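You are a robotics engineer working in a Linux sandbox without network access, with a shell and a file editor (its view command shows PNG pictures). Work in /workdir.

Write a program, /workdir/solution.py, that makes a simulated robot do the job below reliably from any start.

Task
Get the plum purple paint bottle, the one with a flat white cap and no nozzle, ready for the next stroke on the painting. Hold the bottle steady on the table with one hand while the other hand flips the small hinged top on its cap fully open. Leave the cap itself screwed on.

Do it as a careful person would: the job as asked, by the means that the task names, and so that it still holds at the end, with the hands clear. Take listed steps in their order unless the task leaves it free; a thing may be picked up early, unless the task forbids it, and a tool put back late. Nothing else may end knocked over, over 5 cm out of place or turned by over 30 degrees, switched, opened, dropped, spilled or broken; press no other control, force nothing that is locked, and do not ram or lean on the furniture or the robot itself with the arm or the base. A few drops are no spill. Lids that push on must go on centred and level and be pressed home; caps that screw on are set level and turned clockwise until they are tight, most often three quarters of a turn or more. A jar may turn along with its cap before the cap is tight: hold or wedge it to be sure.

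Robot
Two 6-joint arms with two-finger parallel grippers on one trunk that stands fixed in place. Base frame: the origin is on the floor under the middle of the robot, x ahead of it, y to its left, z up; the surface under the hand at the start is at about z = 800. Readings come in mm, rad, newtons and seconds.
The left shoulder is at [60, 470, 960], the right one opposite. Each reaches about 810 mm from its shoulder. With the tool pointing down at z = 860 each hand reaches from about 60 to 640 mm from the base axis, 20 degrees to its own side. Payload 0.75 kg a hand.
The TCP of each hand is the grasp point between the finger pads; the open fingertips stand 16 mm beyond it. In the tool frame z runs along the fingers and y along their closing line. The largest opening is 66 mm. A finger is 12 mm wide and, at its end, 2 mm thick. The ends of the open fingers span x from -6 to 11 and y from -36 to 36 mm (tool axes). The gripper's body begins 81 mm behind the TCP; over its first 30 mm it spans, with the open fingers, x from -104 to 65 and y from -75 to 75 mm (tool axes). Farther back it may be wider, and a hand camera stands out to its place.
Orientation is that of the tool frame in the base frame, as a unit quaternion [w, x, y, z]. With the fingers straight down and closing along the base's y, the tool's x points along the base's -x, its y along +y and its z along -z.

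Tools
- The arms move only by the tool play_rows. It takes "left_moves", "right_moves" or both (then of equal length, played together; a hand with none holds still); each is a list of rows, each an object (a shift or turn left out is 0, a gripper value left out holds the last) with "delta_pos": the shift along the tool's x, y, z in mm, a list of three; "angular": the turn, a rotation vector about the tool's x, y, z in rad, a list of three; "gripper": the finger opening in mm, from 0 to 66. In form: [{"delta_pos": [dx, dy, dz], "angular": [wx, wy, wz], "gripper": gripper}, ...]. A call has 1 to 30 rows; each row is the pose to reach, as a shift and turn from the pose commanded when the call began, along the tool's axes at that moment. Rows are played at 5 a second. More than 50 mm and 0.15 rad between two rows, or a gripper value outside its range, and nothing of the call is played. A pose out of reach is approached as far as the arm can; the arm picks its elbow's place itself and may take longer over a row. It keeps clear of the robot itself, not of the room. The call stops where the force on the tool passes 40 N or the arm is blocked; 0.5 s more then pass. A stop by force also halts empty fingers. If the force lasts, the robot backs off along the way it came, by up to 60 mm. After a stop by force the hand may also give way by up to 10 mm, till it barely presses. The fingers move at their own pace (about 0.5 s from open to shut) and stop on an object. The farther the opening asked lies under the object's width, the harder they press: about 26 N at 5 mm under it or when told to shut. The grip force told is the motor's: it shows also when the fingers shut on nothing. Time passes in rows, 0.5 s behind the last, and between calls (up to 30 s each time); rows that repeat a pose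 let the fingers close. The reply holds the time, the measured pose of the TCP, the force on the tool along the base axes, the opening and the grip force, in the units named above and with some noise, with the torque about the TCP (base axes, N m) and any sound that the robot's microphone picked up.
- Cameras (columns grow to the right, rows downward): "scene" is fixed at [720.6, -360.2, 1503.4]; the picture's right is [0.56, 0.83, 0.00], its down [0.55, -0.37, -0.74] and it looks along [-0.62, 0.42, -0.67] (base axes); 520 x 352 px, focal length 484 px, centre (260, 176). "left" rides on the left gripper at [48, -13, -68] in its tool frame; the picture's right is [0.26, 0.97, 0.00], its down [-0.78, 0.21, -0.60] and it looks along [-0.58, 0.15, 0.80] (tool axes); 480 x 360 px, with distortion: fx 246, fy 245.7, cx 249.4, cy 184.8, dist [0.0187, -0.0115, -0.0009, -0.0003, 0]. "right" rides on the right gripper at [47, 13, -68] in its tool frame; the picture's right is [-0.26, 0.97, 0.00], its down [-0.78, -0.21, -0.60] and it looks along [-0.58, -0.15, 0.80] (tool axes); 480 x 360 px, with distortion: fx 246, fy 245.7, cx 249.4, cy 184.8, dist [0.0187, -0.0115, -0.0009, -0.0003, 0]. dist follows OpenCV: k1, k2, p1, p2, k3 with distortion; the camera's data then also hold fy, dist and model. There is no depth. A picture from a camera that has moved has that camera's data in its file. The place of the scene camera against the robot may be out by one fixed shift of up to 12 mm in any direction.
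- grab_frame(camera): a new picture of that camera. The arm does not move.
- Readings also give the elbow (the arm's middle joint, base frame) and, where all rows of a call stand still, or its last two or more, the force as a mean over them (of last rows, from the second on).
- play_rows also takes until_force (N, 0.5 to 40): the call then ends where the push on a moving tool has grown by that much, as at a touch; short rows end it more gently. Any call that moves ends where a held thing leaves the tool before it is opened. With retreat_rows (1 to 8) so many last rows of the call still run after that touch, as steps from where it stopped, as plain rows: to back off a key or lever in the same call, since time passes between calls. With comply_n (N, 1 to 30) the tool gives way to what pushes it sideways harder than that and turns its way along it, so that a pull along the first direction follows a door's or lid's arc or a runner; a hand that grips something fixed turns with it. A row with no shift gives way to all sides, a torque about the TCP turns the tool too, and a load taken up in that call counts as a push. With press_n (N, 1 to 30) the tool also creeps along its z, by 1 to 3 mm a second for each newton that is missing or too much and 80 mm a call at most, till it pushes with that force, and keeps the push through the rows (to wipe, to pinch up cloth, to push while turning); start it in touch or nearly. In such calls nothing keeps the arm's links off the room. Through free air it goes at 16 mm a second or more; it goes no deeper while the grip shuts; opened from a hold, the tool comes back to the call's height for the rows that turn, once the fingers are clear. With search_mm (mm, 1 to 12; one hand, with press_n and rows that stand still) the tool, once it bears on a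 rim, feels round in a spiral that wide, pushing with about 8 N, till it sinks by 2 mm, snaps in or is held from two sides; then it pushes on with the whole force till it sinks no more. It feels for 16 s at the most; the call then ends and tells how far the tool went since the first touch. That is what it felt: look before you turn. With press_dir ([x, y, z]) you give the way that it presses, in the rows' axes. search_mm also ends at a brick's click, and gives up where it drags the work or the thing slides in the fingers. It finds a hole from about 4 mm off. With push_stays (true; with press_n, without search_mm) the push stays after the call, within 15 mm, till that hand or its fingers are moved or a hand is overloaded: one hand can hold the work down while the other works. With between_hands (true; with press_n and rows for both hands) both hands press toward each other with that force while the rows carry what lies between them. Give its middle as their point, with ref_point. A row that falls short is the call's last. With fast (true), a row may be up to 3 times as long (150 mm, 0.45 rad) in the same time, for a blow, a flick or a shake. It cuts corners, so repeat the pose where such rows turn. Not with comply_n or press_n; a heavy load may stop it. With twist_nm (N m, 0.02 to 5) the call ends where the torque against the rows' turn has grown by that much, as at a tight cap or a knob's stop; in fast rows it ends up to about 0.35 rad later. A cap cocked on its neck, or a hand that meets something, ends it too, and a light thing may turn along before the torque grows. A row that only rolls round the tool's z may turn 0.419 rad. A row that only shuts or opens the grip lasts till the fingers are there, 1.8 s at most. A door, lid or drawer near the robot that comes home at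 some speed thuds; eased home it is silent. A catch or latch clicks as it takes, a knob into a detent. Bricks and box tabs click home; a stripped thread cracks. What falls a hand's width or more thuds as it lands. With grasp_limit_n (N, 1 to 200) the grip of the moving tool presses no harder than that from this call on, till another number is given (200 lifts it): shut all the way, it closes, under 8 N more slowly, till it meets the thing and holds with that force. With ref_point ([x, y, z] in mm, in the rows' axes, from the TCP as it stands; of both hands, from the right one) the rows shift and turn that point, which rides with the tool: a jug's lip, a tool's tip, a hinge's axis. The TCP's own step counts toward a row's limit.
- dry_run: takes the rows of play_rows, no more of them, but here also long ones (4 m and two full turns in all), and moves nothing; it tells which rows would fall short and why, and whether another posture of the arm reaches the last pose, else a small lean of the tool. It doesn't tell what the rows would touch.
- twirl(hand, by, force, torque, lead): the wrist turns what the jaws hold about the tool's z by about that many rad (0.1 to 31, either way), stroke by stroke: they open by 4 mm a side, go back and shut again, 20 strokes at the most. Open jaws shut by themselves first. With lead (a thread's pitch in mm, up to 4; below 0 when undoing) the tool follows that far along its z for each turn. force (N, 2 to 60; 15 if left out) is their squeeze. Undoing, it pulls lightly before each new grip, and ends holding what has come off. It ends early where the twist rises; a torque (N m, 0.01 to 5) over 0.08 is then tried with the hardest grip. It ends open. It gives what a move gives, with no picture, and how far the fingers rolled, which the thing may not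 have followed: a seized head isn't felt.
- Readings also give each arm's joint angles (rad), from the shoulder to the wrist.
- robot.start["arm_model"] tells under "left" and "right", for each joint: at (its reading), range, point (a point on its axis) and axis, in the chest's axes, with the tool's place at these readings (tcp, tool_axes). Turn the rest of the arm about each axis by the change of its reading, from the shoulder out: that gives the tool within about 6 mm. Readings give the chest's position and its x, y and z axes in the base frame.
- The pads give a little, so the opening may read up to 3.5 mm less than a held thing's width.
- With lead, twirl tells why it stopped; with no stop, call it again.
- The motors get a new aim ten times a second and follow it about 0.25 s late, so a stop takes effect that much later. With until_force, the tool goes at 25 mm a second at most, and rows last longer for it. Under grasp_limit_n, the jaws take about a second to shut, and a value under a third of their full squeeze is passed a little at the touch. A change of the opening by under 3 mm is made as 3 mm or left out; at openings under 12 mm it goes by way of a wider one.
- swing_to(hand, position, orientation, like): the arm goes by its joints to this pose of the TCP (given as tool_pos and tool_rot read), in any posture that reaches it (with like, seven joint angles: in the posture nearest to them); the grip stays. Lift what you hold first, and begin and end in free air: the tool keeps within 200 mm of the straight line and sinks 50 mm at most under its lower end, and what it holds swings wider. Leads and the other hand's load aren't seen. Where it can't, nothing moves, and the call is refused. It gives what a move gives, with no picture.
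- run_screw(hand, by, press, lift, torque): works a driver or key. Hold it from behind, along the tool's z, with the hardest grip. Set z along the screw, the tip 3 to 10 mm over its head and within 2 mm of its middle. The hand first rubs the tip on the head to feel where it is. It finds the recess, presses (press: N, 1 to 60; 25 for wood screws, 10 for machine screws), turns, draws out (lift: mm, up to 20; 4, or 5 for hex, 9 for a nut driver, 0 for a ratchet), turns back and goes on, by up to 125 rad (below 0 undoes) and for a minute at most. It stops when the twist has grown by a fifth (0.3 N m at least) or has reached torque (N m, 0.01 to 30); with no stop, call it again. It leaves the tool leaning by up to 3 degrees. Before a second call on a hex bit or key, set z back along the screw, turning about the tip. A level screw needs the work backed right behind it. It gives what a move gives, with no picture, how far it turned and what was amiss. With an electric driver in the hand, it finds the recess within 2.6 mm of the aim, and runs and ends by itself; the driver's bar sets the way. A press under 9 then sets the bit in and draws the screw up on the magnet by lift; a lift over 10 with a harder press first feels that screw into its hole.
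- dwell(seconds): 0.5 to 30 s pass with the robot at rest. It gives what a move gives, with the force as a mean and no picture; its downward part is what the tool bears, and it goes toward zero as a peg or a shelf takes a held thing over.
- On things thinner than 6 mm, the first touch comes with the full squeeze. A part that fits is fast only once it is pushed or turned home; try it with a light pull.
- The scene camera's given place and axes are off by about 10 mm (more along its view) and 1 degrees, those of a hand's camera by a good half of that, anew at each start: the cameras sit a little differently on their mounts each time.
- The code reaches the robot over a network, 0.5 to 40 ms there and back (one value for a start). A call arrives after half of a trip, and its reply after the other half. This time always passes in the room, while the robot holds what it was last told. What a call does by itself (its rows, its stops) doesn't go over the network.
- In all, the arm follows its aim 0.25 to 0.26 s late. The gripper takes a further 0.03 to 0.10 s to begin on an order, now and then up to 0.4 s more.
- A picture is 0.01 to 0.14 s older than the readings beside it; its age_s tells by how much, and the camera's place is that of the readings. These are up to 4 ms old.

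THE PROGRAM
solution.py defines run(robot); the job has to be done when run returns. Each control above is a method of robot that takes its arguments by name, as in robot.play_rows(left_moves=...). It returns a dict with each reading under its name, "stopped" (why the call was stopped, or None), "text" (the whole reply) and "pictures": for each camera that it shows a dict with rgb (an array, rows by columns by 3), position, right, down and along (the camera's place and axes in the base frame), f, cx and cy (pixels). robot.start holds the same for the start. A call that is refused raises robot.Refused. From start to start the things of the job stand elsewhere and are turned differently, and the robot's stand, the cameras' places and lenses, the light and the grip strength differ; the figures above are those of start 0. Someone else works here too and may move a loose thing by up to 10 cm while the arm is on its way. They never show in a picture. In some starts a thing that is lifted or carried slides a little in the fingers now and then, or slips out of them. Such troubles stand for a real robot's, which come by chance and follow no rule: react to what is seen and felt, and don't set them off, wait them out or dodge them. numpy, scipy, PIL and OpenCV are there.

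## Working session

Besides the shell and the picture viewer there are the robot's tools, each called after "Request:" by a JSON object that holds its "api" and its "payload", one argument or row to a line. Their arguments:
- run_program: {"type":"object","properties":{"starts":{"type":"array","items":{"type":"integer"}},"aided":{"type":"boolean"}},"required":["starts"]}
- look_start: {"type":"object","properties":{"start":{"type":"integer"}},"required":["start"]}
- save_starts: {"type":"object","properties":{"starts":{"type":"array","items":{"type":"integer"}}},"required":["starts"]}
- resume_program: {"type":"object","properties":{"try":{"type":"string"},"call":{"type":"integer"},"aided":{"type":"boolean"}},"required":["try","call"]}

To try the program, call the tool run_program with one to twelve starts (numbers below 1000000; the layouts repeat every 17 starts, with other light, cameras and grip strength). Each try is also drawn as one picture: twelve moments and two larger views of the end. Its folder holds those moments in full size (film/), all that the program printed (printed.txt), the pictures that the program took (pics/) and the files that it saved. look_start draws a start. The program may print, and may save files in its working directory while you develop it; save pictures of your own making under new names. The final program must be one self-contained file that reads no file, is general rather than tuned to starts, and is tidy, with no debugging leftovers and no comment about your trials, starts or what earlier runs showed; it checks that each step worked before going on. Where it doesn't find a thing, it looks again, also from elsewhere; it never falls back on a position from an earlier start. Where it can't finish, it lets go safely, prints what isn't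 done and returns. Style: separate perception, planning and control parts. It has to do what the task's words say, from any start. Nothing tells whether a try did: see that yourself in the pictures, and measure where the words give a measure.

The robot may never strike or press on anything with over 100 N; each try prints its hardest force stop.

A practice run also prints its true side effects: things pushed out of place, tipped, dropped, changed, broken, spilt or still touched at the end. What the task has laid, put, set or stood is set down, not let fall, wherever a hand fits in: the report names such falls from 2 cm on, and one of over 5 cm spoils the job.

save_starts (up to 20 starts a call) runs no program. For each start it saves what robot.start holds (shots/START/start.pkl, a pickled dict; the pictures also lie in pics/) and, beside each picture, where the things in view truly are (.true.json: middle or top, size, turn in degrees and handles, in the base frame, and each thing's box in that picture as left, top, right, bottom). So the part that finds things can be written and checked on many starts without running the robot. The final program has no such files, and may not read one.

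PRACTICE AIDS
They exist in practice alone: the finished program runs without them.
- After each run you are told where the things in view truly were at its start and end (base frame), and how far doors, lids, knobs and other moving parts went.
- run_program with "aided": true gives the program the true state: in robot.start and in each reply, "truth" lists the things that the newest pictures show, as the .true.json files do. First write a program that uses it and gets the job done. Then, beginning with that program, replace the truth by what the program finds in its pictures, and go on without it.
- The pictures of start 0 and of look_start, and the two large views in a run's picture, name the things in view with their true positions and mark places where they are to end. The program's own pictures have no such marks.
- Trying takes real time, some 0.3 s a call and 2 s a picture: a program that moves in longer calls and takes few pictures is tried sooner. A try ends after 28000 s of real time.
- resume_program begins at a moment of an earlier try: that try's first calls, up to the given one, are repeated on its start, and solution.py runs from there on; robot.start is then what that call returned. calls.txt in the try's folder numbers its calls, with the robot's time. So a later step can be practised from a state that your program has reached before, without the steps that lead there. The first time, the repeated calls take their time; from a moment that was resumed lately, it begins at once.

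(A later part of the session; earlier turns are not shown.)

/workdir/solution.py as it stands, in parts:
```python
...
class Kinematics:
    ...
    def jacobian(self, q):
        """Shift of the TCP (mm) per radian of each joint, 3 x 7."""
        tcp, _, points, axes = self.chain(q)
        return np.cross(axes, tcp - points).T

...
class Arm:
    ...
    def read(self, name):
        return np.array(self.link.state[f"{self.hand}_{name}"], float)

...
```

```bash
cd /workdir && cat src/p4_control.py src/p5_job.py
```

```text
# ======================================================================================
# Control
# ======================================================================================

class Link:
    """The robot and its latest readings."""

    def __init__(self, robot):
        self.robot = robot
        self.state = robot.start

    def call(self, name, **arguments):
        try:
            reply = getattr(self.robot, name)(**arguments)
        except self.robot.Refused as refusal:
            raise Refusal(f"{name} was refused: {refusal}") from refusal
        if "left_tool_pos" in reply:
            self.state = reply
        return reply

    def picture(self, camera):
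        return self.call("grab_frame", camera=camera)["pictures"][camera]


class Arm:
    """Moves one arm. A joint rests anywhere within `band` of its aim less `sag`, so each aim is led by that."""

    STILL = np.array([0.7, 0.7, 1.0, 0.9, 4.0, 2.0, 6.0]) / 1000
    SAG = np.array([0.0, -20.0, 0.0, -6.0, 0.0, 0.0, 0.0]) / 1000
    BAND = np.array([2.5, 18.0, 0.0, 7.0, 3.0, 4.0, 3.0]) / 1000

    def __init__(self, link, hand):
        start = link.robot.start
        self.link, self.hand = link, hand
        self.kin = Kinematics(start["arm_model"][hand], np.array(start["chest position"]), start["chest axes"])
        self.sag, self.band, self.aim = self.SAG, self.BAND, self.joints

    def read(self, name):
        return np.array(self.link.state[f"{self.hand}_{name}"], float)

    @property
    def joints(self):
        return self.kin.inverse(*self.pose, self.read("joint angles"))

    @property
    def pose(self):
        return self.read("tool_pos"), matrix_of(self.read("tool_rot"))

    @property
    def gap(self):
        return float(self.read("finger_gap"))

    @property
    def balls(self):
        return arm_balls(self.kin, self.joints)

    def command(self, name, aim, **arguments):
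        stopped = self.link.call(name, **arguments)["stopped"]
        self.aim = self.joints if stopped else aim
        if stopped:
            raise Setback(f"the {self.hand} arm was stopped: {stopped}")

    def swing(self, joints):
        """Go by the joints through free air."""
        aim = np.clip(joints + self.SAG + self.band * np.clip((joints - self.joints) / 0.05, -1, 1), *self.kin.limits.T)
        position, axes = self.kin.forward(aim)
        self.command("swing_to", aim, hand=self.hand, position=position.tolist(), orientation=quaternion_of(axes),
                     like=aim.tolist())
        self.sag = self.SAG

    def play(self, aims, gap=None, **options):
        """Play a list of joint aims."""
        aims = self.spaced(aims)
        for first in range(0, len(aims), 30):
            origin, axes = self.kin.forward(self.aim)
            batch, rows = aims[first:first + 30], []
            for position, tool in map(self.kin.forward, batch):
                rows.append({"delta_pos": (axes.T @ (position - origin)).tolist(),
                             "angular": rotvec_of(axes.T @ tool).tolist()})
                if gap is not None:
                    rows[-1]["gripper"] = float(gap)
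            self.command("play_rows", batch[-1], **{f"{self.hand}_moves": rows}, **options)

    def spaced(self, aims):
        """Put in rows wherever a step would be too long for the robot."""
        rows, last = [], self.aim
        for aim in aims:
            (p0, r0), (p1, r1) = self.kin.forward(last), self.kin.forward(aim)
            count = int(max(np.linalg.norm(p1 - p0) / 45.0, np.linalg.norm(rotvec_of(r0.T @ r1)) / 0.13)) + 1
            rows += [last + (aim - last) * k / count for k in range(1, count + 1)]
            last = aim
        return rows

    def gauge_friction(self):
        """Rock the shoulder and the elbow a little, in free air, to learn their friction in this posture."""
        middle, way, lags = self.joints, np.array([0.0, 1.0, 0.0, -1.0, 0.0, 0.0, 0.0]), []
        for sign in (-1.0, 1.0):
            aim = np.where(way == 0, self.aim, middle + self.sag + sign * way * (self.band + 0.022))
            self.play([np.clip(aim, *self.kin.limits.T)] * 2)
            lags.append(self.aim - self.joints)
        self.band = np.where(way == 0, self.band, 0.4 * self.band + 0.6 * np.abs(lags[1] - lags[0]) / 2)
        self.sag = np.where(way == 0, self.sag, lags[1] - way * self.band)

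    def follow(self, poses, step=25.0, free=True):
        """Take the tool along straight lines through poses; in free air the sag is learned on."""
        start, tool = self.pose
        begin = at = self.joints
        aim, aims, way = self.aim.copy(), [], np.zeros(7)
        for position, axes in poses:
            swivel = rotvec_of(tool.T @ axes)
            count = int(max(np.linalg.norm(position - start) / step, np.linalg.norm(swivel) / 0.07)) + 1
            for share in np.arange(1, count + 1) / count:
                q = self.kin.inverse(start + share * (position - start), tool @ turn(share * swivel), at)
                moving = np.abs(q - at) > self.STILL
                way = np.where(moving, np.sign(q - at), way)
                aim = np.where(moving, q + self.sag + way * self.band, aim)
                at = np.where(moving, q, at)
                aims.append(np.clip(aim, *self.kin.limits.T))
            start, tool = position, axes
        self.play(aims)
        if free:
            self.learn_sag(begin, way)

    def learn_sag(self, begin, way):
        """A joint that moved rests at an edge of its band; one that stuck was not led far enough."""
        now = self.joints
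        lag, moved = self.aim - now, np.abs(now - begin) > self.STILL + 0.001
        edge = np.where(way == 0, np.sign(now - begin), way)
        inside = np.clip(self.sag, lag - self.band, lag + self.band) + 0.2 * way * self.band
        self.sag = np.where(moved, self.sag + 0.8 * (lag - edge * self.band - self.sag), inside)

    def settle(self, pose, within, tries=3, step=25.0):
        """Move to a pose and correct what is left over, till it is within so much along each tool axis."""
        for _ in range(tries):
            self.follow([pose], step)
            if np.all(np.abs((self.pose[0] - pose[0]) @ pose[1]) < within):
                break

    def shift(self, offsets, step=25.0):
        """Go through offsets from where the tool is, without turning it."""
        position, axes = self.pose
        self.follow([(position + offset, axes) for offset in offsets], step)

    def bear_down(self, depth):
        """Aim a little lower, with the joints set so that their friction resists being lifted."""
        position, axes = self.pose
        q = self.kin.inverse(position - UP * depth, axes, self.joints)
        sinks = np.clip(-self.kin.jacobian(q)[2] / 150.0, -1.0, 1.0)
        self.play([q + self.sag + 0.7 * sinks * self.band] * 2)

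    def grip(self, gap, rows, **options):
        self.play([self.aim] * rows, gap, **options)


class Holder:
    """The hand that steadies the bottle; `bottle` is where its own camera puts it."""

    FORCE = 20.0

    def __init__(self, arm, sight, heading, bottle):
        self.arm, self.sight, self.heading = arm, sight, heading
        self.bottle = bottle.but(top=np.r_[bottle.top[:2], TABLE_Z + BOTTLE_HEIGHT], axis=UP)

    def pose(self, spot):
        return hold_pose(self.heading, self.bottle, spot)

    def look(self, spread):
        seen = self.sight.track(self.arm.hand, self.bottle, spread)
        if seen is None:
            raise Setback("the holding hand did not find the bottle where it had stood")
        return seen

    def come_near(self):
        """Go down in front of the bottle and line up with it."""
        self.arm.settle(self.pose(HOLD_FAR), 4.0, 2)
        self.arm.gauge_friction()
        self.bottle = self.look(35.0)
        self.arm.settle(self.pose((HOLD_HEIGHT, 65.0)), 4.0, 2)
        self.bottle = self.look(15.0)

    def take_hold(self):
        """Put the open fingers round the bottle, centre them on it and shut them."""
        for back in (30.0, 0.0, 0.0, 0.0):
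            self.arm.settle(self.pose((HOLD_HEIGHT, back)), (5.0, 1.0, 3.0), step=12.0)
            waist = self.look(6.0).at(HOLD_HEIGHT)
            self.bottle = self.bottle.but(top=self.bottle.top + (waist - self.bottle.at(HOLD_HEIGHT)) * [1, 1, 0])
            position, axes = self.arm.pose
            _, aside, ahead = np.abs((waist - position) @ axes)
            if back == 0.0 and aside < 1.0:
                break
        if aside > 3.0 or ahead > 10.0:
            raise Setback("the holding hand could not be centred on the bottle")
        self.arm.grip(0.0, 6, grasp_limit_n=self.FORCE)
        self.arm.bear_down(4.0)
        self.check()

    def check(self):
        if not -7.0 < self.arm.gap - 2 * BODY[:, 0].max() < 2.0:
            raise Setback("the bottle is not between the holding fingers")

    def leave(self):
        """Open the fingers and draw them straight back, then up."""
        if self.arm.gap < OPEN_GAP - 1.0:
            self.arm.grip(OPEN_GAP, 4)
        back = -level_dir(self.heading)
        done = (self.arm.pose[0] - self.bottle.top) @ back
        if done < 60.0:
            self.arm.shift([back * (70.0 - done)], 12.0)
        position = self.arm.pose[0]
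        done = (position - self.bottle.top) @ back
        self.arm.shift([back * (HOLD_FAR[1] - done), back * (160.0 - done) + UP * (TABLE_Z + 225.0 - position[2])])


class Flipper:
    """The hand that works the lid with its lower finger; `bottle` is where its own camera puts it."""

    def __init__(self, arm, sight, heading, bottle):
        self.arm, self.sight, self.heading, self.bottle = arm, sight, heading, bottle

    def pose(self, spot):
        return flip_pose(self.arm.hand, self.heading, self.bottle, spot)

    def push(self, spots, free=False):
        self.arm.follow([self.pose(spot) for spot in spots], 4.0, free)

    @property
    def nail(self):
        """Where the finger's leading spot has got to, in the cap's frame."""
        position, axes = self.arm.pose
        return self.bottle.local(position + axes @ nail_point(self.arm.hand, self.heading, self.bottle.tab), CAP_PART)

    def look(self, spread):
        seen = self.sight.track(self.arm.hand, self.bottle, spread)
        if seen is None:
            raise Setback("the flipping hand did not find the cap where it had stood")
        self.bottle = seen

    def look_at_lid(self):
        """Take over the lid's angle and the bottle's place from a picture; tells whether it showed them."""
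        seen = self.sight.lid(self.arm.hand, self.bottle)
        if seen:
            self.bottle = seen.but(tab=self.bottle.tab, lid=max(seen.lid, 0.0))
        return seen is not None

    def measure_lid(self):
        """The lid's angle, seen from here or else from farther back."""
        for spot in (FLIP_AWAY, FLIP_FAR):
            if self.look_at_lid():
                return self.bottle.lid
            self.arm.follow([self.pose(spot)], 10.0)
        if not self.look_at_lid():
            raise Setback("the lid could not be made out")
        return self.bottle.lid

    def come_near(self):
        self.arm.settle(self.pose(FLIP_FAR), 5.0, 1)
        self.arm.gauge_friction()
        self.look(35.0)

    def lift_tab(self):
        """Lay the fingertip against the cap under the tab and raise it until the lid snaps free."""
        for spot in (FLIP_NEAR, BELOW_TAB):
            self.arm.settle(self.pose(spot), (2.0, 2.5, 2.0))
            self.look(8.0)
        self.push([AGAINST_CAP])
        for spots, height in ((PRY, 0.0), (RAISE, 11.0)):
            for spot in spots:
                if self.nail[2] < height:
                    self.push([spot])
        self.arm.follow([self.pose(spot) for spot in OFF_TAB], 6.0, free=False)

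    def swing_lid(self):
        """Reach in under the raised lid and push it over to its stop."""
        before, under = way_under_lid(self.bottle.lid)
        self.arm.settle(self.pose(before), 2.5)
        self.push([under], free=True)
        self.push(SWEEP, free=True)
        for spot in TO_STOP:
            seen, nail = self.sight.lid(self.arm.hand, self.bottle), self.nail - HINGE
            reached = np.degrees(np.arctan2(nail[2] - 2.3, nail[0]))
            if reached > LID_OPEN + 8.0:
                break
            self.push([spot])
            if seen and seen.lid > LID_OPEN - 6.0:
                break
        self.arm.follow([self.pose(spot) for spot in BACK_OFF], 10.0, free=False)

    def back_out(self):
        """Draw the finger out from under the tab or the lid, wherever it is."""
        height = self.nail[2]
        self.arm.follow([self.pose((FLIP_AWAY[0], height, back)) for back in (15.0, FLIP_AWAY[2])], 15.0, free=False)

    def leave(self):
        self.back_out()
        self.arm.follow([self.pose((FLIP_AWAY[0], 65.0, FLIP_AWAY[2]))])


# ======================================================================================
# The job
# ======================================================================================

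class Job:
    """The steps in their order; `bottle` is the latest that is known, `near` lists the hands close to it."""

    def __init__(self, robot):
        self.link = Link(robot)
        self.arms = {hand: Arm(self.link, hand) for hand in HANDS}
        self.kins = {hand: arm.kin for hand, arm in self.arms.items()}
        self.sight = Sight(self.link)
        self.bottle, self.near = None, []

    def swing(self, hand, goal):
        """Take a hand to a posture, clear of the bottle and of the other arm, unless it is there."""
        arm, obstacles = self.arms[hand], self.arms[other(hand)].balls
        if np.abs(goal - arm.joints).max() < 0.03:
            return
        if self.bottle:
            obstacles = np.vstack([obstacles, bottle_balls(self.bottle.top, held=bool(self.near))])
        for rank in range(4):
            routes = plan_swings(arm.kin, arm.joints, goal, obstacles)
            with suppress(Refusal):
                for joints in routes[min(rank, len(routes) - 1)]:
                    arm.swing(joints)
                return
        raise Setback(f"the {hand} arm found no way through")

    def swing_to_pose(self, hand, pose):
        found = posture(self.kins[hand], *pose)
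        if found is None:
            raise Setback(f"the {hand} hand cannot reach the bottle")
        self.swing(hand, found[0])

    def draw_back(self, spot=WORK_MIDDLE, reach=300.0):
        """Take both hands back towards their shoulders, the lower one first."""
        for hand in sorted(HANDS, key=lambda hand: self.arms[hand].pose[0][2]):
            self.swing(hand, lookout(self.kins[hand], spot, reach))

    def locate(self):
        """Find the bottle on the table; a lid that is already raised keeps its known state."""
        for aside, reach in ((0.0, 300.0), (0.0, 380.0), (150.0, 260.0), (-150.0, 260.0)):
            self.draw_back(WORK_MIDDLE + [0.0, aside, 0.0], reach)
            top = self.sight.search()
            if top is not None:
                raised = self.bottle and self.bottle.lid > LID_SHUT
                self.bottle = self.bottle.but(top=top, axis=UP) if raised else Bottle(top)
                return
        raise Setback("the plum bottle was not found")

    def go_above(self, hand, obstacles):
        """Put a hand's camera over the cap; tells whether the arm can."""
        goal = plan_top_view(hand, self.kins[hand], self.bottle.top, obstacles)
        if goal is not None:
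            self.swing(hand, goal)
        return goal is not None

    def survey(self):
        """Look straight down on the cap to see which way its tab points."""
        for hand in sorted(HANDS, key=lambda hand: np.linalg.norm(self.bottle.top - self.kins[hand].shoulder)):
            arm, obstacles = self.arms[hand], self.arms[other(hand)].balls
            if not self.go_above(hand, obstacles):
                continue
            for spread in (60.0, 15.0, 15.0, 15.0):
                seen, offset = self.sight.from_above(hand, self.bottle, spread)
                if seen is None:
                    raise Setback("the bottle was not where it had been seen")
                self.bottle, (position, axes) = seen, arm.pose
                if seen.tab is not None:
                    return
                if not top_view_posture(arm.kin, position + offset, axes, obstacles):
                    break
                arm.shift([offset])
            self.draw_back()
        raise Setback("the tab of the hinged top could not be made out")

    def watch(self, hand):
        """Make sure from above that the bottle has been neither moved nor turned."""
        seen, _ = self.sight.from_above(hand, self.bottle, 60.0)
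        if seen is None:
            raise Setback("the bottle is no longer where it stood")
        moved = np.linalg.norm((seen.top - self.bottle.top)[:2])
        turned = 0.0 if seen.tab is None else wrap(seen.tab - self.bottle.tab)
        self.bottle = seen.but(tab=self.bottle.tab + turned)
        if moved > 35.0 or abs(turned) > 25.0:
            raise Setback("the bottle has been moved")

    def hold(self, plan):
        """One hand takes hold of the bottle while the other watches from above."""
        arm = self.arms[other(plan.flipper)]
        holder = Holder(arm, self.sight, plan.hold_heading, self.bottle)
        self.swing_to_pose(arm.hand, holder.pose(HOLD_READY))
        way = [arm_balls(arm.kin, posture(arm.kin, *holder.pose(spot))[0]) for spot in (HOLD_FAR, HOLD_ON)]
        watched = self.go_above(plan.flipper, np.vstack(way + [arm.balls]))
        if watched:
            self.watch(plan.flipper)
        self.near.append(holder)
        holder.come_near()
        holder.take_hold()
        if watched:
            self.watch(plan.flipper)
        return holder

    def flip(self, plan, holder):
        """The other hand snaps the lid free and swings it over, as often as it takes."""
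        plan = plan_job(self.kins, self.bottle, plan) or plan
        flipper = Flipper(self.arms[plan.flipper], self.sight, plan.flip_heading, self.bottle)
        self.swing_to_pose(plan.flipper, flipper.pose(FLIP_READY))
        self.near.append(flipper)
        flipper.come_near()
        for stroke in range(6):
            holder.check()
            before = flipper.bottle.lid
            try:
                if flipper.bottle.lid < LID_AJAR:
                    flipper.lift_tab()
                else:
                    flipper.swing_lid()
            except Setback as setback:
                print(f"Setback: {setback}.")
                flipper.back_out()
            self.bottle = self.bottle.but(lid=flipper.measure_lid())
            if self.bottle.lid > LID_OPEN - 6.0 or min(before, self.bottle.lid) > LID_OPEN - 15.0:
                return
            if stroke >= 2 and self.bottle.lid < LID_SHUT:
                break
        raise Setback(f"the hinged top only got to {self.bottle.lid:.0f} degrees")

    def attempt(self):
        self.locate()
        self.survey()
        plan = plan_job(self.kins, self.bottle)
        if plan is None:
            raise Setback("the two hands cannot both get at the bottle")
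        self.flip(plan, self.hold(plan))

    def clear_away(self):
        """Take the flipping hand away, then the holding one, and draw both back."""
        steps, self.near = [worker.leave for worker in reversed(self.near)] + [self.draw_back], []
        for step in steps:
            for _ in range(3):
                try:
                    step()
                    break
                except Setback as setback:
                    print(f"While clearing away, {setback}.")


def run(robot):
    job = Job(robot)
    for _ in range(ATTEMPTS):
        try:
            job.attempt()
            print(f"Done: the hinged top stands open at about {job.bottle.lid:.0f} degrees.")
            return
        except Setback as setback:
            print(f"Setback: {setback}.")
        finally:
            job.clear_away()
    print("Not done: the hinged top of the plum bottle is not fully open.")
```

```bash
cd /workdir && cat dev/dbg.py && cat dev/replay.py && cat dev/sum.py && cat dev/lp.py && cat dev/load.py && cat dev/pry.py
```

```text
import pickle, time
np.set_printoptions(precision=1,suppress=True,linewidth=220)
LOG=[];NOTES=[]
def fmt(x):
    if isinstance(x,Bottle): return 'B(%s ax%s tab %s lid %.0f c%.2f b%.2f l%.2f)'%(x.top,np.degrees(x.axis[:2]),None if x.tab is None else round(x.tab),x.lid,x.cap_share,x.body_share,x.lid_share)
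    if isinstance(x,(float,np.floating)): return '%.2f'%x
    if isinstance(x,(tuple,list)): return '('+' '.join(map(fmt,x))+')'
    return str(x)
def note(*a): NOTES.append(f'{len(LOG)} '+' '.join(map(fmt,a)))
def truth(r,name):
    t=[t for t in r.get('truth',[]) if t['name']==name]
    return t[0] if t else None
_call=Link.call
def _logged(self,name,**a):
    try: r=_call(self,name,**a)
    except Setback as e: note('REFUSED',e);raise
    LOG.append((name,a,r))
    if r.get('stopped'): note('STOPPED',r['stopped'])
    if name=='grab_frame' and r.get('truth'):
        lid=truth(r,'plum flip top');b=truth(r,'plum paint bottle');c=truth(r,'plum bottle cap')
        note('   TRUE lid',lid and lid['now'],b and (b['centre'],b['yaw']-90,b['tilt']),c and (c['centre'],c['yaw']-90))
    return r
Link.call=_logged
def spy(owner,name,show=lambda a,r:(r,)):
    f=getattr(owner,name) if owner else globals()[name]
    def g(*a,**k):
        t=time.process_time();r=f(*a,**k);note(name,*show(a,r),'%.1fs'%(time.process_time()-t));return r
    setattr(owner,name,g) if owner else globals().__setitem__(name,g)
def enter(owner,name):
    f=getattr(owner,name)
    def g(*a,**k):
        note('==',owner.__name__,name,'t',a[0].link.state['clock'] if hasattr(a[0],'link') else '');return f(*a,**k)
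    setattr(owner,name,g)
def arm_rep(A,target=None):
    r=A.link.state;h=A.hand
    return (h[0],A.pose[0],'err',None if target is None else A.pose[0]-target,'F',r[h+'_ft_force'],'gap',r[h+'_finger_gap'],r[h+'_grip_force'],'lag',((A.aim-A.joints)*1000).round().astype(int))
for n in ('fit_bottle','find_tab','fit_lid','plan_job'): spy(None,n)
spy(HandEye,'calibrate',lambda a,r:(r,a[0].error[:3]))
spy(Sight,'search');spy(Sight,'from_above')
spy(Arm,'swing',lambda a,r:arm_rep(a[0],a[0].kin.forward(a[1])[0]))
spy(Arm,'follow',lambda a,r:arm_rep(a[0],a[1][-1][0]))
spy(Arm,'bear_down',lambda a,r:arm_rep(a[0]))
spy(Arm,'grip',lambda a,r:arm_rep(a[0]))
spy(Arm,'gauge_friction',lambda a,r:(a[0].band[[1,3]]*1000,a[0].sag[[1,3]]*1000))
spy(Flipper,'push',lambda a,r:(a[1][-1],'nail',a[0].nail))
for n in ('locate','survey','watch','hold','flip','clear_away'): enter(Job,n)
for n in ('come_near','take_hold','leave'): enter(Holder,n)
for n in ('come_near','lift_tab','swing_lid','measure_lid','leave'): enter(Flipper,n)
_run=run
def run(robot):
    try: _run(robot)
    finally:
        pickle.dump((robot.start,LOG),open('log.pkl','wb')); open('notes.txt','w').write('\n'.join(NOTES)+'\n')
"""replay a run's own program on its recorded replies, and print the arm model's internals"""
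import sys,pickle,numpy as np
d=sys.argv[1];lo,hi=map(int,sys.argv[2:4])
src=open(d+'/solution.py').read().split('\nimport pickle, time')[0];exec(src)
np.set_printoptions(precision=0,suppress=True,linewidth=220)
st,log=pickle.load(open(d+'/log.pkl','rb'));N=[0]
class Done(BaseException): pass
class R:
    start=st
    class Refused(Exception): pass
    def __getattr__(self,name):
        def f(**a):
            if N[0]>=hi: raise Done()
            n,_,r=log[N[0]];assert n==name,(N[0],n,name);N[0]+=1;return r
        return f
_f=Arm.follow
def f(self,poses,step=25.,free=True):
    q0,a0,s0=self.joints,self.aim.copy(),self.sag.copy();goal=self.kin.inverse(*poses[-1],q0);_f(self,poses,step,free);k=[1,3]
    if N[0]>=lo: print(N[0],'want',(goal-q0)[k]*1e3,'got',(self.joints-q0)[k]*1e3,'daim',(self.aim-a0)[k]*1e3,'lag',(self.aim-self.joints)[k]*1e3,'sag',s0[k]*1e3,'->',self.sag[k]*1e3,'band',self.band[k]*1e3,'zerr',round(self.pose[0][2]-poses[-1][0][2],1),'q',self.joints[[1,3,5]]*100)
Arm.follow=f
Job.clear_away=lambda s:None
try: run(R())
except Done: pass
"""one line a run"""
import glob,re,sys,numpy as np
for d in sorted(sum([glob.glob(p) for p in sys.argv[1:]],[]),key=lambda d:(d[:8],int(d.split('start')[1]))):
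    L=open(d+'/notes.txt').read().split('\n');o=[d[5:]]
    P=[l for l in L if ' plan_job (' in l]
    if P: w=P[-1].replace('(',' ').replace(')',' ').split();o+=[w[2][0]]
    T=[(int(l.split()[0]),np.array(re.findall(r'-?\d+\.?\d*',l.split('TRUE lid')[1]),float)) for l in L if 'TRUE' in l and 'None' not in l]
    if T and P:
        t0=T[0][1];o+=['sk%.0f'%((t0[4]+180-float(w[3])+180)%360-180)]
        g=[int(l.split()[0]) for l in L if ' bear_down ' in l]
        if g:
            A=np.array([t for i,t in T if i>g[-1]]);d0=np.linalg.norm(A[:,6:9]-A[0,6:9],axis=1)
            o+=['grip%.0f'%np.linalg.norm(A[0,6:8]-t0[6:8]),'capmove%.0f'%d0.max(),'tilt%.0f'%A[:,5].max(),'end%.0f'%A[-1,0]]
    o+=['tabs']+['%s/%s'%tuple(re.findall(r'-?\d+\.?\d*',l.split('find_tab')[1])[:2]) for l in L if 'find_tab' in l]
    o=[x.replace('.00/','/') for x in o]
    on=False
    for l in L:
        if 'lift_tab' in l: o+=['|L'];on=True
        if 'swing_lid' in l: o+=['|S'];on=False
        if on and ' push ' in l: v=np.array(re.findall(r'\[([^\]]*)\]',l)[0].split(),float);o+=['%.0f,%.0f'%(v[0],v[2])]
        if 'fit_lid' in l: o+=['<%s %s>'%(re.findall(r'lid (-?\d+)',l)[0],re.findall(r' l(\d\.\d+)',l)[0][1:])]
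        if 'STOPPED' in l or 'REFUSED' in l: o+=['!!'+l[:40]]
        if 'Job locate' in l and l[0]!='0': o+=['RESTART']
    print(' '.join(o))
"""montage of the lid fits (or other fits) of a run"""
exec(open('/workdir/dev/load.py').read())
import re
d=sys.argv[1];st,P=pics(d);eyes={h:HandEye(h) for h in HANDS}
for h in HANDS: eyes[h].calibrate(st['pictures'][h],66)
fits={}
for l in open(d+'/notes.txt'):
    if ' fit_lid B(' in l or ' fit_bottle B(' in l:
        v=re.findall(r'\[([^\]]*)\]',l);tab=re.findall(r'tab (\S+)',l)[0];lid=float(re.findall(r' lid (-?\d+)',l)[0])
        fits[int(l.split()[0])]=Bottle(np.array(v[0].split(),float),np.r_[np.radians(np.array(v[1].split(),float)),1],None if tab=='None' else float(tab),lid),re.findall(r' l(\d\.\d+)',l)[0]
want=list(map(int,sys.argv[2:]));L=[]
for i,c,pic,gap,r in P:
    if i in want:
        v=View(eyes[c].in_base(pic),eyes[c].finger_mask(pic,gap));b,s=fits[i]
        L.append(draw(v,b,size=300,half=int(55*246/np.linalg.norm(b.top-v.camera.position)),label='#%d %.0f %s'%(i,b.lid,s)))
sheet(L,5)
for f in ['p1_base','p2_see','p3_plan']: exec(open(f'/workdir/src/{f}.py').read())
import pickle,json,time,glob,sys
np.set_printoptions(precision=1,suppress=True,linewidth=220)
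def truth(r,name):
    t=[t for t in r.get('truth',[]) if t['name']==name]
    return t[0] if t else None
def pics(d):
    st,log=pickle.load(open(d+'/log.pkl','rb'))[:2];state=st;out=[]
    for i,(n,a,r) in enumerate(log,1):
        if 'left_tool_pos' in r: state=r
        if n=='grab_frame':
            c=a['camera'];out.append((i,c,r['pictures'][c],state.get(c+'_finger_gap'),r))
    return st,out
def draw(view,b,size=300,half=None,label='',extra=None):
    cam=view.camera;pts,ways,cap=b.outline(cam);u=cam.project(b.place(pts,cap))
    c=cam.project(b.at(160));half=half or int(np.clip(45*cam.focal[0]/np.linalg.norm(b.top-cam.position),30,150));s=size/(2*half)
    M=np.array([[s,0,size/2-s*c[0]],[0,s,size/2-s*c[1]]])
    im=cv2.warpAffine(np.ascontiguousarray(cam.picture['rgb'][...,::-1]),M,(size,size),flags=cv2.INTER_CUBIC)
    im=(255*(im/255.)**0.8).astype('uint8')
    for p,k,v in zip(u,cap,view.shows(u)):
        if v: cv2.circle(im,tuple((16*(M@np.r_[p,1])).astype(int)),12,[(0,255,0),(0,0,255),(255,80,0),(0,255,255)][k],-1,cv2.LINE_AA,4)
    if extra is not None:
        for p in cam.project(extra): cv2.circle(im,tuple((16*(M@np.r_[p,1])).astype(int)),12,(255,128,0),-1,cv2.LINE_AA,4)
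    cv2.putText(im,label,(3,13),0,0.45,(0,255,255),1);return im
def sheet(L,cols,out='dev/m.png'):
    L=list(L)
    while len(L)%cols: L.append(L[0]*0)
    cv2.imwrite(out,np.vstack([np.hstack(L[i:i+cols]) for i in range(0,len(L),cols)]))
def view_of(e):
    if e['cam']=='scene': return View(given_camera(e['pic']))
    eye=HandEye(e['cam']);eye.error=e['err'];return View(eye.in_base(e['pic']),eye.finger_mask(e['pic'],e['gap']))
def seen_of(e):
    t,a,_=e['seen'];return t,np.r_[np.radians(a),1]
import glob,re,sys,numpy as np
for d in sorted(sum([glob.glob(p) for p in sys.argv[1:]],[]),key=lambda d:(d[:8],int(d.split('start')[1]))):
    L=open(d+'/notes.txt').read().split('\n');on=False;o=[];c0=None
    for l in L:
        if 'lift_tab' in l: on=True;o+=['\n  L']
        if 'swing_lid' in l: on=False
        if not on: continue
        if 'TRUE' in l and 'None' not in l:
            t=np.array(re.findall(r'-?\d+\.?\d*',l.split('TRUE lid')[1]),float);c0=t[6:9] if c0 is None else c0;last='lid%.0f d%.0f t%.0f'%(t[0],np.linalg.norm(t[6:9]-c0),t[5])
        if ' push ' in l: v=np.array(re.findall(r'\[([^\]]*)\]',l)[0].split(),float);w=l.split('(')[1].split();o+=['| c%.0f,%.0f r%.1f,%.0f'%(float(w[0]),float(w[1]),v[0],v[2])]
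        if 'SEEN' in l: v=np.array(re.findall(r'\[([^\]]*)\]',l)[0].split(),float);o+=['s%.1f,%.1f'%(v[0],v[2]),last]
    print(d[5:],' '.join(o))
```

```bash
cd /workdir && python dev/sum.py 'runs/014*'; ls runs/014_start103; cat runs/014_start103/printed.txt | head -50; cat runs/014_start103/notes.txt | head -120
```

```text
014_start100 r tabs -174/0.15 -174/0.28 -174/0.47 |L 14,-11 15,-4 12,3 3,14 <50 .85> |S <115 .94> <122 .99> <128 .97> <129 .99>
014_start101 r tabs -110/0.32 -110/0.59 -110/0.62 |L 15,-11 15,-4 12,3 3,15 <49 .81> |S <116 .84> <128 .78> <131 .69>
014_start102 r tabs -142/0.29 -140/0.20 -140/0.51 |L 14,-11 15,-2 12,6 3,18 <41 .78> |S <123 .98> <132 .00> <129 .91>
014_start103 l tabs 32/0.33 |L 15,-16 15,-6 14,-2 14,-0 8,24 <41 .74> |S <95 .44> <44 .43> <47 .45> <61 .43> <33 .35> <48 .30> <40 .31> RESTART |S <130 .91> <35 .41> <129 .68>
014_start104 l tabs 10/0.36 8/0.47 10/0.45 |L 16,-13 16,-3 13,5 5,13 <52 .90> |S <119 .91> <127 .96> <131 .83>
014_start105 r tabs -168/0.12 -166/0.24 -166/0.28 -166/0.34 |L 14,-11 14,-4 11,3 3,14 <48 .71> |S <128 .75> <129 .88>
014_start106 r tabs -4/0.31 -6/0.51 -6/0.55 |L 16,-10 15,-0 13,10 3,21 <53 .88> |S <120 .93> <128 .92> <129 .80>
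014_start107 r tabs -112/0.18 -114/0.23 -114/0.27 |L 12,-11 13,-8 9,4 2,21 <52 .65> |S <123 .82> <129 .81> <127 .86>
014_start108 r tabs -18/0.45 -20/0.51 -20/0.65 |L 16,-10 16,-9 13,3 4,18 <55 .81> |S <123 .92> <130 .90> <130 .89>
014_start109 l tabs 24/0.37 24/0.46 24/0.50 |L 16,-13 14,1 3,15 <56 .82> |S <117 .92> <128 .95> <130 .77>
014_start110 l tabs 28/0.63 22/0.37 22/0.61 |L 18,-17 18,-4 17,-3 14,9 8,18 <49 .89> |S <125 .83> <130 .84>
014_start111 l tabs 140/0.40 140/0.45 140/0.53 |L 13,-3 14,-1 10,9 3,21 <54 .62> |S <123 .95> <129 .97> <133 .70>
calls.txt
film
film.png
log.pkl
notes.txt
pics
printed.txt
solution.py
Setback: the lid could not be made out.
Done: the hinged top stands open at about 129 degrees.
0 calibrate 0.88 [-7.7 -2.3  8.2] 2.0s
0 calibrate 1.00 [-2.5  2.7  4.3] 2.0s
0 == Job locate t 0.00
1 swing l [ 250.   240.5 1124.5] err [-1.6  1.4  4.5] F (4.30 -8.80 8.70) gap 66.00 0.00 lag [ -4 -23   0   0   1  -1  -4] 0.0s
2 swing r [ 250.3 -241.4 1125. ] err [-1.2 -2.2  5. ] F (7.90 8.70 8.30) gap 66.00 0.10 lag [  0 -24   0   4   3  -7  -6] 0.0s
3 fit_bottle B([ 540.2 -109.2  964.8] ax[11.1  8.7] tab None lid 0 c0.22 b0.80 l0.23) 0.6s
3 fit_bottle B([ 517.1 -126.9  979.7] ax[0.5 0.5] tab None lid 0 c0.28 b0.65 l0.00) 0.6s
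3 fit_bottle B([ 610.1 -102.9  981.6] ax[ 4. -7.] tab None lid 0 c0.23 b0.40 l0.15) 0.6s
4 fit_bottle B([ 564.9 -161.   976.6] ax[ 2.3 -4. ] tab None lid 0 c0.52 b0.89 l0.25) 0.6s
4 fit_bottle B([ 544.4 -134.7  990.4] ax[-1.5  0.7] tab None lid 0 c0.77 b0.67 l0.82) 0.6s
4 fit_bottle B([ 569.1 -166.4  973.9] ax[ 3.2 -5.2] tab None lid 0 c0.53 b0.85 l0.27) 0.6s
5 fit_bottle B([ 536.2 -122.5  961.7] ax[-0.2  1.9] tab None lid 0 c0.86 b0.86 l0.81) 0.6s
5 fit_bottle B([ 537.6 -121.8  960.7] ax[-0.  2.] tab None lid 0 c0.85 b0.89 l0.78) 0.6s
5 fit_bottle B([ 554.1 -115.9  918.1] ax[-6.4 -1.8] tab None lid 0 c0.16 b0.82 l0.07) 0.7s
5 search [ 540.2 -121.8  970. ] 5.8s
5 == Job survey t 7.30
6 swing r [ 547.7 -115.7 1033.9] err [-1.   0.1 -2.8] F (-14.30 -9.90 -2.90) gap 66.00 0.10 lag [ -5  -5   0 -13   6 -10  -4] 0.0s
7 fit_bottle B([ 528.8 -117.4  965.5] ax[0.5 1.5] tab None lid 0 c0.90 b1.00 l0.88) 0.7s
7 find_tab (32.00 0.33) 0.0s
7 from_above (B([ 528.8 -117.4  965.5] ax[0.5 1.5] tab 32 lid 0 c0.00 b0.00 l0.00) [-13.2   9.6  -0.1]) 0.7s
7 plan_job (left -71.41 86.94) 0.1s
7 == Job hold t 16.00
8 swing r [ 534.  -126.3 1121.3] err [ 0.7 -0.1 -1.9] F (4.00 1.70 -4.70) gap 66.00 0.10 lag [  3 -41   0  -6  -8   0   7] 0.0s
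9 swing r [ 505.2 -286.9 1085.8] err [-0.5  0.  -1.7] F (3.00 1.50 5.30) gap 66.00 0.00 lag [-4 -3  0 -3  9  9 -1] 0.0s
10 swing r [ 519.4 -287.6 1018.6] err [-0.3 -0.4 -1.4] F (-8.80 0.10 1.50) gap 66.00 0.10 lag [ 0 -2  0 -8  5  2  0] 0.0s
11 swing l [ 492.4  -70.3 1033.4] err [ 0.9  0.6 -5.1] F (-15.60 19.90 -4.70) gap 66.00 0.10 lag [  3  -7   0 -16  -1  -4   7] 0.0s
11 == Job watch t 25.80
12 fit_bottle B([ 526.3 -120.1  978.1] ax[-1.   2.5] tab None lid 0 c0.65 b0.81 l0.57) 0.9s
12 from_above (B([ 526.3 -120.1  978.1] ax[-1.   2.5] tab None lid 0 c0.65 b0.81 l0.57) [ 39.1 -60.8   3.3]) 0.9s
12 == Holder come_near t 
13 follow r [ 521.3 -247.4  893.5] err [-0.5 -0.2 -1.5] F (-12.30 -2.60 4.90) gap 66.00 0.10 lag [  2  -3   0 -13   8  -3  -2] 0.0s
15 gauge_friction [20.   9.2] [-23.6  -7.7] 0.0s
16 fit_bottle B([ 519.7 -116.2  970.4] ax[ 0.1 -6.5] tab 32 lid 0 c0.89 b0.91 l0.86) 0.6s
17 follow r [ 517.7 -173.8  897.5] err [ 1.6 -1.2  1.6] F (-3.00 -2.10 -6.20) gap 66.00 0.00 lag [  6 -45   0  -8  12 -10   4] 0.0s
18 fit_bottle B([ 522.  -110.7  971. ] ax[-0.3 -2. ] tab 32 lid 0 c0.96 b0.77 l0.95) 0.5s
18 == Holder take_hold t 
19 follow r [ 520.5 -137.3  893.5] err [-0.3  0.7 -2.5] F (-15.70 -5.60 5.20) gap 66.00 0.00 lag [  3  -8   0 -15   4  -2   9] 0.0s
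20 fit_bottle B([ 523.8 -109.3  971.6] ax[-0.3 -1.3] tab 32 lid 0 c1.00 b0.85 l1.00) 0.5s
21 follow r [ 523.4 -107.1  895.1] err [-0.8  0.5 -0.9] F (-14.60 -6.60 5.00) gap 66.00 0.00 lag [  2  -7   0 -15   3  -1   6] 0.0s
22 fit_bottle B([ 525.2 -108.2  973.3] ax[-0.1 -0.5] tab 32 lid 0 c0.20 b0.89 l0.20) 0.5s
23 follow r [ 526.1 -107.6  897.1] err [ 0.8 -0.1  1.1] F (-15.90 -4.80 4.00) gap 66.00 0.00 lag [ -2  -6   0 -12   5   6  -4] 0.0s
24 fit_bottle B([ 524.9 -108.4  972.4] ax[-0.1 -0.5] tab 32 lid 0 c0.24 b0.89 l0.24) 0.5s
25 follow r [ 524.  -108.2  893.9] err [-1.  -0.5 -2.1] F (3.90 2.80 4.30) gap 66.00 0.00 lag [-2 -8  0  3  6  5 -5] 0.0s
26 fit_bottle B([ 524.9 -108.5  972.9] ax[-0.  -0.5] tab 32 lid 0 c0.20 b0.91 l0.20) 0.5s
27 grip r [ 523.1 -109.2  892.6] err None F (-1.10 1.00 5.50) gap 52.90 18.60 lag [-1 -8  0 -2  4  2  1] 0.0s
28 bear_down r [ 523.2 -108.9  892.5] err None F (-1.20 0.00 5.90) gap 52.90 19.20 lag [ 0 -4  0 -3 -4  2 -5] 0.0s
28 == Job watch t 41.50
29 fit_bottle B([ 523.8 -117.1  979.9] ax[-2.7  8.1] tab None lid 0 c0.85 b0.67 l0.72) 0.7s
29 from_above (B([ 523.8 -117.1  979.9] ax[-2.7  8.1] tab None lid 0 c0.85 b0.67 l0.72) [ 32.7 -42.9   7.7]) 0.8s
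29 == Job flip t 41.50
29 plan_job (left -76.69 86.94) 0.0s
30 swing l [ 480.3  -59.3 1131.7] err [-0.4 -1.6 -5. ] F (11.70 -15.50 4.60) gap 66.00 0.10 lag [ -2 -46   0  -3  -1  -5   2] 0.0s
31 swing l [ 517.3  -29.5 1160.3] err [-0.4  0.5 -0.3] F (8.40 -6.10 4.50) gap 66.00 0.10 lag [ -2 -19   0  -3   3  -5  -4] 0.0s
32 swing l [ 536.5  -42.5 1051.4] err [ 0.8  1.1 -7.3] F (-18.00 13.10 -1.80) gap 66.00 0.20 lag [  2  -7   0 -15  -3   0   5] 0.0s
32 == Flipper come_near t 
33 follow l [ 538.1  -48.9 1008.6] err [ 0.3  1.  -5.7] F (2.80 -1.60 4.70) gap 66.00 0.00 lag [ 5 -8  0 -1  9 -8 -1] 0.0s
35 gauge_friction [20.9  8.5] [-28.6  -9.4] 0.0s
36 fit_bottle B([ 534.4 -111.9  971.4] ax[0.3 0.5] tab 32 lid 0 c0.89 b0.70 l0.87) 0.7s
36 == Flipper lift_tab t 
37 follow l [555.5 -79.7 994.8] err [-1.   0.   0.4] F (-19.10 15.60 2.30) gap 66.00 0.00 lag [  1   3   0 -36  -4   4  10] 0.0s
38 fit_bottle B([ 532.9 -113.1  973.3] ax[-0.1  2.1] tab 32 lid 0 c0.89 b0.52 l0.88) 0.6s
39 follow l [558.3 -95.1 995.7] err [-0.1 -0.2 -0.5] F (-19.90 16.40 2.50) gap 66.00 0.00 lag [  3  -4   0 -24  -1   3   3] 0.0s
40 fit_bottle B([ 532.  -114.8  975.6] ax[0.  1.8] tab 32 lid 0 c0.83 b0.64 l0.84) 0.6s
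41 follow l [ 551.3 -101.6  994.8] err [ 1.5 -0.3 -4.8] F (25.10 -18.60 -4.60) gap 66.00 0.10 lag [  3 -61   0  10  16  -7 -17] 0.0s
41 push (14.00 -11.00 0.00) nail [ 15.   -0.7 -15.8] 0.0s
42 follow l [ 550.7 -101.6 1005.1] err [ 0.9 -0.7 -6.5] F (-0.30 -0.80 -7.20) gap 66.00 0.10 lag [  2 -58   0 -16  14   4  -3] 0.0s
42 push (14.00 1.00 0.00) nail [14.8 -0.6 -5.6] 0.0s
43 follow l [ 550.  -101.2 1008.5] err [ 2.3  0.9 -8.1] F (26.80 -18.60 -4.90) gap 66.00 0.10 lag [  6 -60   0  -1  15   0   2] 0.0s
43 push (11.50 6.00 0.00) nail [14.   0.  -2.1] 0.0s
44 follow l [ 549.5 -100.7 1010.5] err [  3.5   2.3 -11.2] F (2.10 -0.50 -8.60) gap 66.00 0.10 lag [  7 -58   0 -11   6   2   3] 0.0s
44 push (9.50 11.00 0.00) nail [13.9  0.9 -0.1] 0.0s
45 follow l [ 544.9 -104.2 1035.3] err [ 0.6 -0.4  7.6] F (4.40 -3.30 -3.70) gap 66.00 0.10 lag [  3 -49   0   2  16  -2 -17] 0.0s
45 push (7.50 17.00 0.00) nail [ 8.  -1.2 24.5] 0.0s
46 follow l [ 555.   -98.5 1014.8] err [ 1.  -0.5 -4.7] F (-8.30 6.50 2.40) gap 66.00 0.00 lag [ -3 -13   0   0  16  -2 -14] 0.0s
46 == Flipper measure_lid t 
47 fit_lid B([ 531.  -116.   975.8] ax[0.5 0.8] tab 35 lid 41 c0.82 b0.48 l0.74) 0.7s
47 == Flipper swing_lid t 
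48 follow l [ 553.7  -99.8 1010.7] err [ 0.5 -0.5 -8.7] F (7.90 -5.40 -5.70) gap 66.00 0.00 lag [  2 -55   0 -14   0   2   4] 0.0s
49 follow l [ 552.6 -100.  1026.3] err [-0.6 -0.7  6.9] F (-2.60 1.70 -5.50) gap 66.00 0.00 lag [  2 -52   0 -13   0   4   7] 0.0s
50 follow l [ 553.4  -99.1 1016.7] err [ 0.2  0.2 -2.7] F (24.00 -19.70 -3.60) gap 66.00 0.00 lag [ -2 -59   0   6  10  -9  -4] 0.0s
51 follow l [ 533.  -109.7 1043.8] err [-1.5  1.3 24.1] F (25.40 -20.10 -3.20) gap 66.00 0.00 lag [  3 -59   0   6  10  -7  -9] 0.0s
51 push (-3.00 8.61 0.00) nail [-3.7  0.6 32.7] 0.0s
52 follow l [ 516.2 -121.5 1029.7] err [-0.5  0.6  6.3] F (22.50 -19.70 -3.00) gap 66.00 0.00 lag [  2 -55   0   2  15  -5 -11] 0.0s
52 push (-24.00 12.00 0.00) nail [-24.3   0.5  18.3] 0.0s
53 fit_lid B([ 532.5 -119.3  975.8] ax[ 5.2 -7.1] tab 29 lid 95 c0.44 b0.32 l0.44) 0.7s
54 follow l [ 513.6 -123.2 1022.3] err [-0.6  0.4 -1.2] F (-6.80 7.70 3.10) gap 66.00 0.00 lag [  2  -8   0 -17 -16   2  20] 0.0s
54 push (-27.00 12.00 0.00) nail [-27.3   0.5  10.9] 0.0s
55 fit_lid B([ 530.4 -119.3  974.2] ax[ 1.2 -7.5] tab 15 lid 44 c0.43 b0.32 l0.43) 0.6s
56 follow l [ 511.5 -125.  1025.4] err [-0.2  0.2  1.9] F (-18.30 16.90 1.40) gap 66.00 0.10 lag [  3 -12   0 -16   0   1   4] 0.0s
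56 push (-30.00 12.00 0.00) nail [-30.    0.1  13.9] 0.0s
57 fit_lid B([ 530.6 -119.8  974.9] ax[ 2.2 -8.7] tab 17 lid 47 c0.45 b0.28 l0.45) 0.6s
58 follow l [ 508.7 -125.9 1023.3] err [-0.4  0.9 -0.2] F (22.20 -20.70 -4.00) gap 66.00 0.10 lag [  2 -50   0 -10   2  -3   4] 0.0s
58 push (-33.00 12.00 0.00) nail [-32.9   1.1  11.8] 0.0s
59 fit_lid B([ 532.9 -119.4  970.9] ax[ 4.2 -6.8] tab 16 lid 61 c0.40 b0.32 l0.43) 0.6s
60 follow l [ 540.  -79. 1032.] err [0.1 0.6 1.1] F (21.40 -18.70 -2.70) gap 66.00 0.10 lag [ -2 -53   0  -5   2   6   2] 0.0s
60 == Flipper measure_lid t 
61 fit_lid B([ 532.5 -113.   974.1] ax[2.1 0.6] tab 27 lid 33 c0.56 b0.92 l0.35) 0.6s
62 follow l [ 545.6  -53.  1022.3] err [-0.6  0.4  1.6] F (21.50 -17.80 -3.10) gap 66.00 0.00 lag [ -2 -53   0  -3   1   1   0] 0.0s
63 fit_lid B([ 533.2 -110.4  975.1] ax[-0.4  3.1] tab 44 lid 48 c0.43 b0.42 l0.30) 0.6s
64 follow l [ 544.5  -49.3 1012.3] err [-0.5 -0.6  1.6] F (21.30 -16.50 -2.80) gap 66.00 0.10 lag [ -3 -54   0   4  10  -1  -7] 0.0s
65 fit_lid B([ 534.7 -113.7  970.8] ax[ 1.3 -1. ] tab 45 lid 40 c0.42 b0.73 l0.31) 0.6s
65 == Job clear_away t 78.80
65 == Flipper leave t 
66 follow l [ 546.4  -53.4 1011.8] err [ 0.2  0.1 -1. ] F (21.20 -16.40 -4.20) gap 66.00 0.00 lag [ -3 -55   0   3   9   2  -7] 0.0s
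67 follow l [ 545.8  -52.  1076.9] err [-0.9  0.6  1.2] F (-0.30 -1.70 -7.60) gap 66.00 0.00 lag [ -2 -47   0 -24  -3   3   4] 0.0s
67 == Holder leave t 
68 grip r [ 521.8 -109.4  889.5] err None F (-5.30 -1.50 4.10) gap 65.90 0.20 lag [  1 -10   0  -2   3  -3   2] 0.0s
69 follow r [ 517.6 -180.   889.2] err [-0.4  0.2 -0.3] F (15.70 3.70 -9.40) gap 65.90 0.00 lag [ -3 -45   0   3   4   9  -6] 0.0s
70 follow r [ 512.2 -270.8 1026.6] err [-0.6 -0.7  1.6] F (-1.50 1.00 -7.20) gap 65.90 0.00 lag [ -1 -40   0 -19   2   8  10] 0.0s
71 swing r [ 249.9 -241.5 1124.3] err [-1.6 -2.3  4.3] F (9.00 7.70 6.00) gap 65.90 0.10 lag [  6 -26   0   4  -6   1   8] 0.0s
72 swing l [ 249.8  241.5 1125.3] err [-1.8  2.4  5.3] F (6.80 -7.10 6.50) gap 66.00 0.00 lag [  7 -23   0   3  -8   4   1] 0.0s
72 == Job locate t 92.20
73 fit_bottle B([ 529.1 -116.8  953.4] ax[7.  5.5] tab None lid 0 c0.36 b0.80 l0.47) 0.5s
73 fit_bottle B([ 511.  -131.6  956.6] ax[-3.3 -2.9] tab None lid 0 c0.40 b0.96 l0.55) 0.4s
73 fit_bottle B([ 599.5 -111.6  968.6] ax[ 5.6 -5.7] tab None lid 0 c0.26 b0.33 l0.17) 0.5s
74 fit_bottle B([ 566.9 -164.9  974.2] ax[ 2.8 -4.6] tab None lid 0 c0.50 b0.89 l0.17) 0.4s
74 fit_bottle B([ 561.3 -157.6  978. ] ax[ 1.8 -3.1] tab None lid 0 c0.49 b0.90 l0.15) 0.5s
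74 fit_bottle B([ 571.6 -171.   971.2] ax[ 3.8 -5.9] tab None lid 0 c0.56 b0.89 l0.21) 0.5s
75 fit_bottle B([ 543.3 -118.7  955.4] ax[0.9 2.5] tab None lid 0 c0.61 b0.94 l0.30) 0.5s
75 fit_bottle B([ 544.5 -118.2  954.6] ax[1.1 2.6] tab None lid 0 c0.68 b0.93 l0.30) 0.5s
```

```bash
cd /workdir && cat > dev/gather.py <<'EOF'
"""replay runs and gather (per arm) every move: kind, aim before/after, joints before/after, last way, free"""
import sys,pickle,glob,numpy as np
from multiprocessing import Pool
def one(d):
    G={};src=open(d+'/solution.py').read().split('\nimport pickle, time')[0];exec(src,G)
    Arm=G['Arm'];st,log=pickle.load(open(d+'/log.pkl','rb'));N=[0];out=[]
    class Done(BaseException): pass
    class R:
        start=st
        class Refused(Exception): pass
        def __getattr__(self,name):
            def f(**a):
                if N[0]>=len(log): raise Done()
                n,_,r=log[N[0]]
                if n!=name: raise Done()
                N[0]+=1;return r
            return f
    ctx=['']
    _c=Arm.command
    def c(self,name,aim,**a):
        q0,a0=self.joints,self.aim.copy();_c(self,name,aim,**a)
        fr=sys._getframe(1);names=[];way=None;free=None;goal=None
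        while fr:
            names.append(fr.f_code.co_name)
            if fr.f_code.co_name=='follow': way=fr.f_locals['way'].copy();free=fr.f_locals['free'];goal=fr.f_locals['q'].copy()
            fr=fr.f_back
        out.append(dict(n=N[0],hand=self.hand,names=names,q0=q0,q1=self.joints,a0=a0,a1=self.aim.copy(),way=way,free=free,goal=goal,sag=self.sag.copy(),band=self.band.copy(),jz=self.kin.jacobian(self.joints)[2],rows=len(a.get(self.hand+'_moves',[]))))
    Arm.command=c
    try: G['run'](R())
    except Done: pass
    return d,out
if __name__=='__main__':
    ds=sorted(sum([glob.glob(p) for p in sys.argv[2:]],[]))
    with Pool(2) as p: R=dict(p.map(one,ds))
    pickle.dump(R,open(sys.argv[1],'wb'));print({k:len(v) for k,v in R.items()})
EOF
time OMP_NUM_THREADS=1 python dev/gather.py dev/moves.pkl 'runs/014*' 'runs/013*' 2>&1 | tail -3
```

```text
Done: the hinged top stands open at about 130 degrees.
Done: the hinged top stands open at about 133 degrees.
{'runs/013_start0': 23, 'runs/013_start1': 28, 'runs/013_start11': 22, 'runs/013_start13': 25, 'runs/013_start16': 18, 'runs/013_start18': 26, 'runs/013_start26': 22, 'runs/013_start5': 24, 'runs/014_start100': 40, 'runs/014_start101': 37, 'runs/014_start102': 38, 'runs/014_start103': 82, 'runs/014_start104': 42, 'runs/014_start105': 40, 'runs/014_start106': 45, 'runs/014_start107': 41, 'runs/014_start108': 43, 'runs/014_start109': 40, 'runs/014_start110': 45, 'runs/014_start111': 44}
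real	2m45.148s
user	5m20.065s
sys	0m1.581s
```

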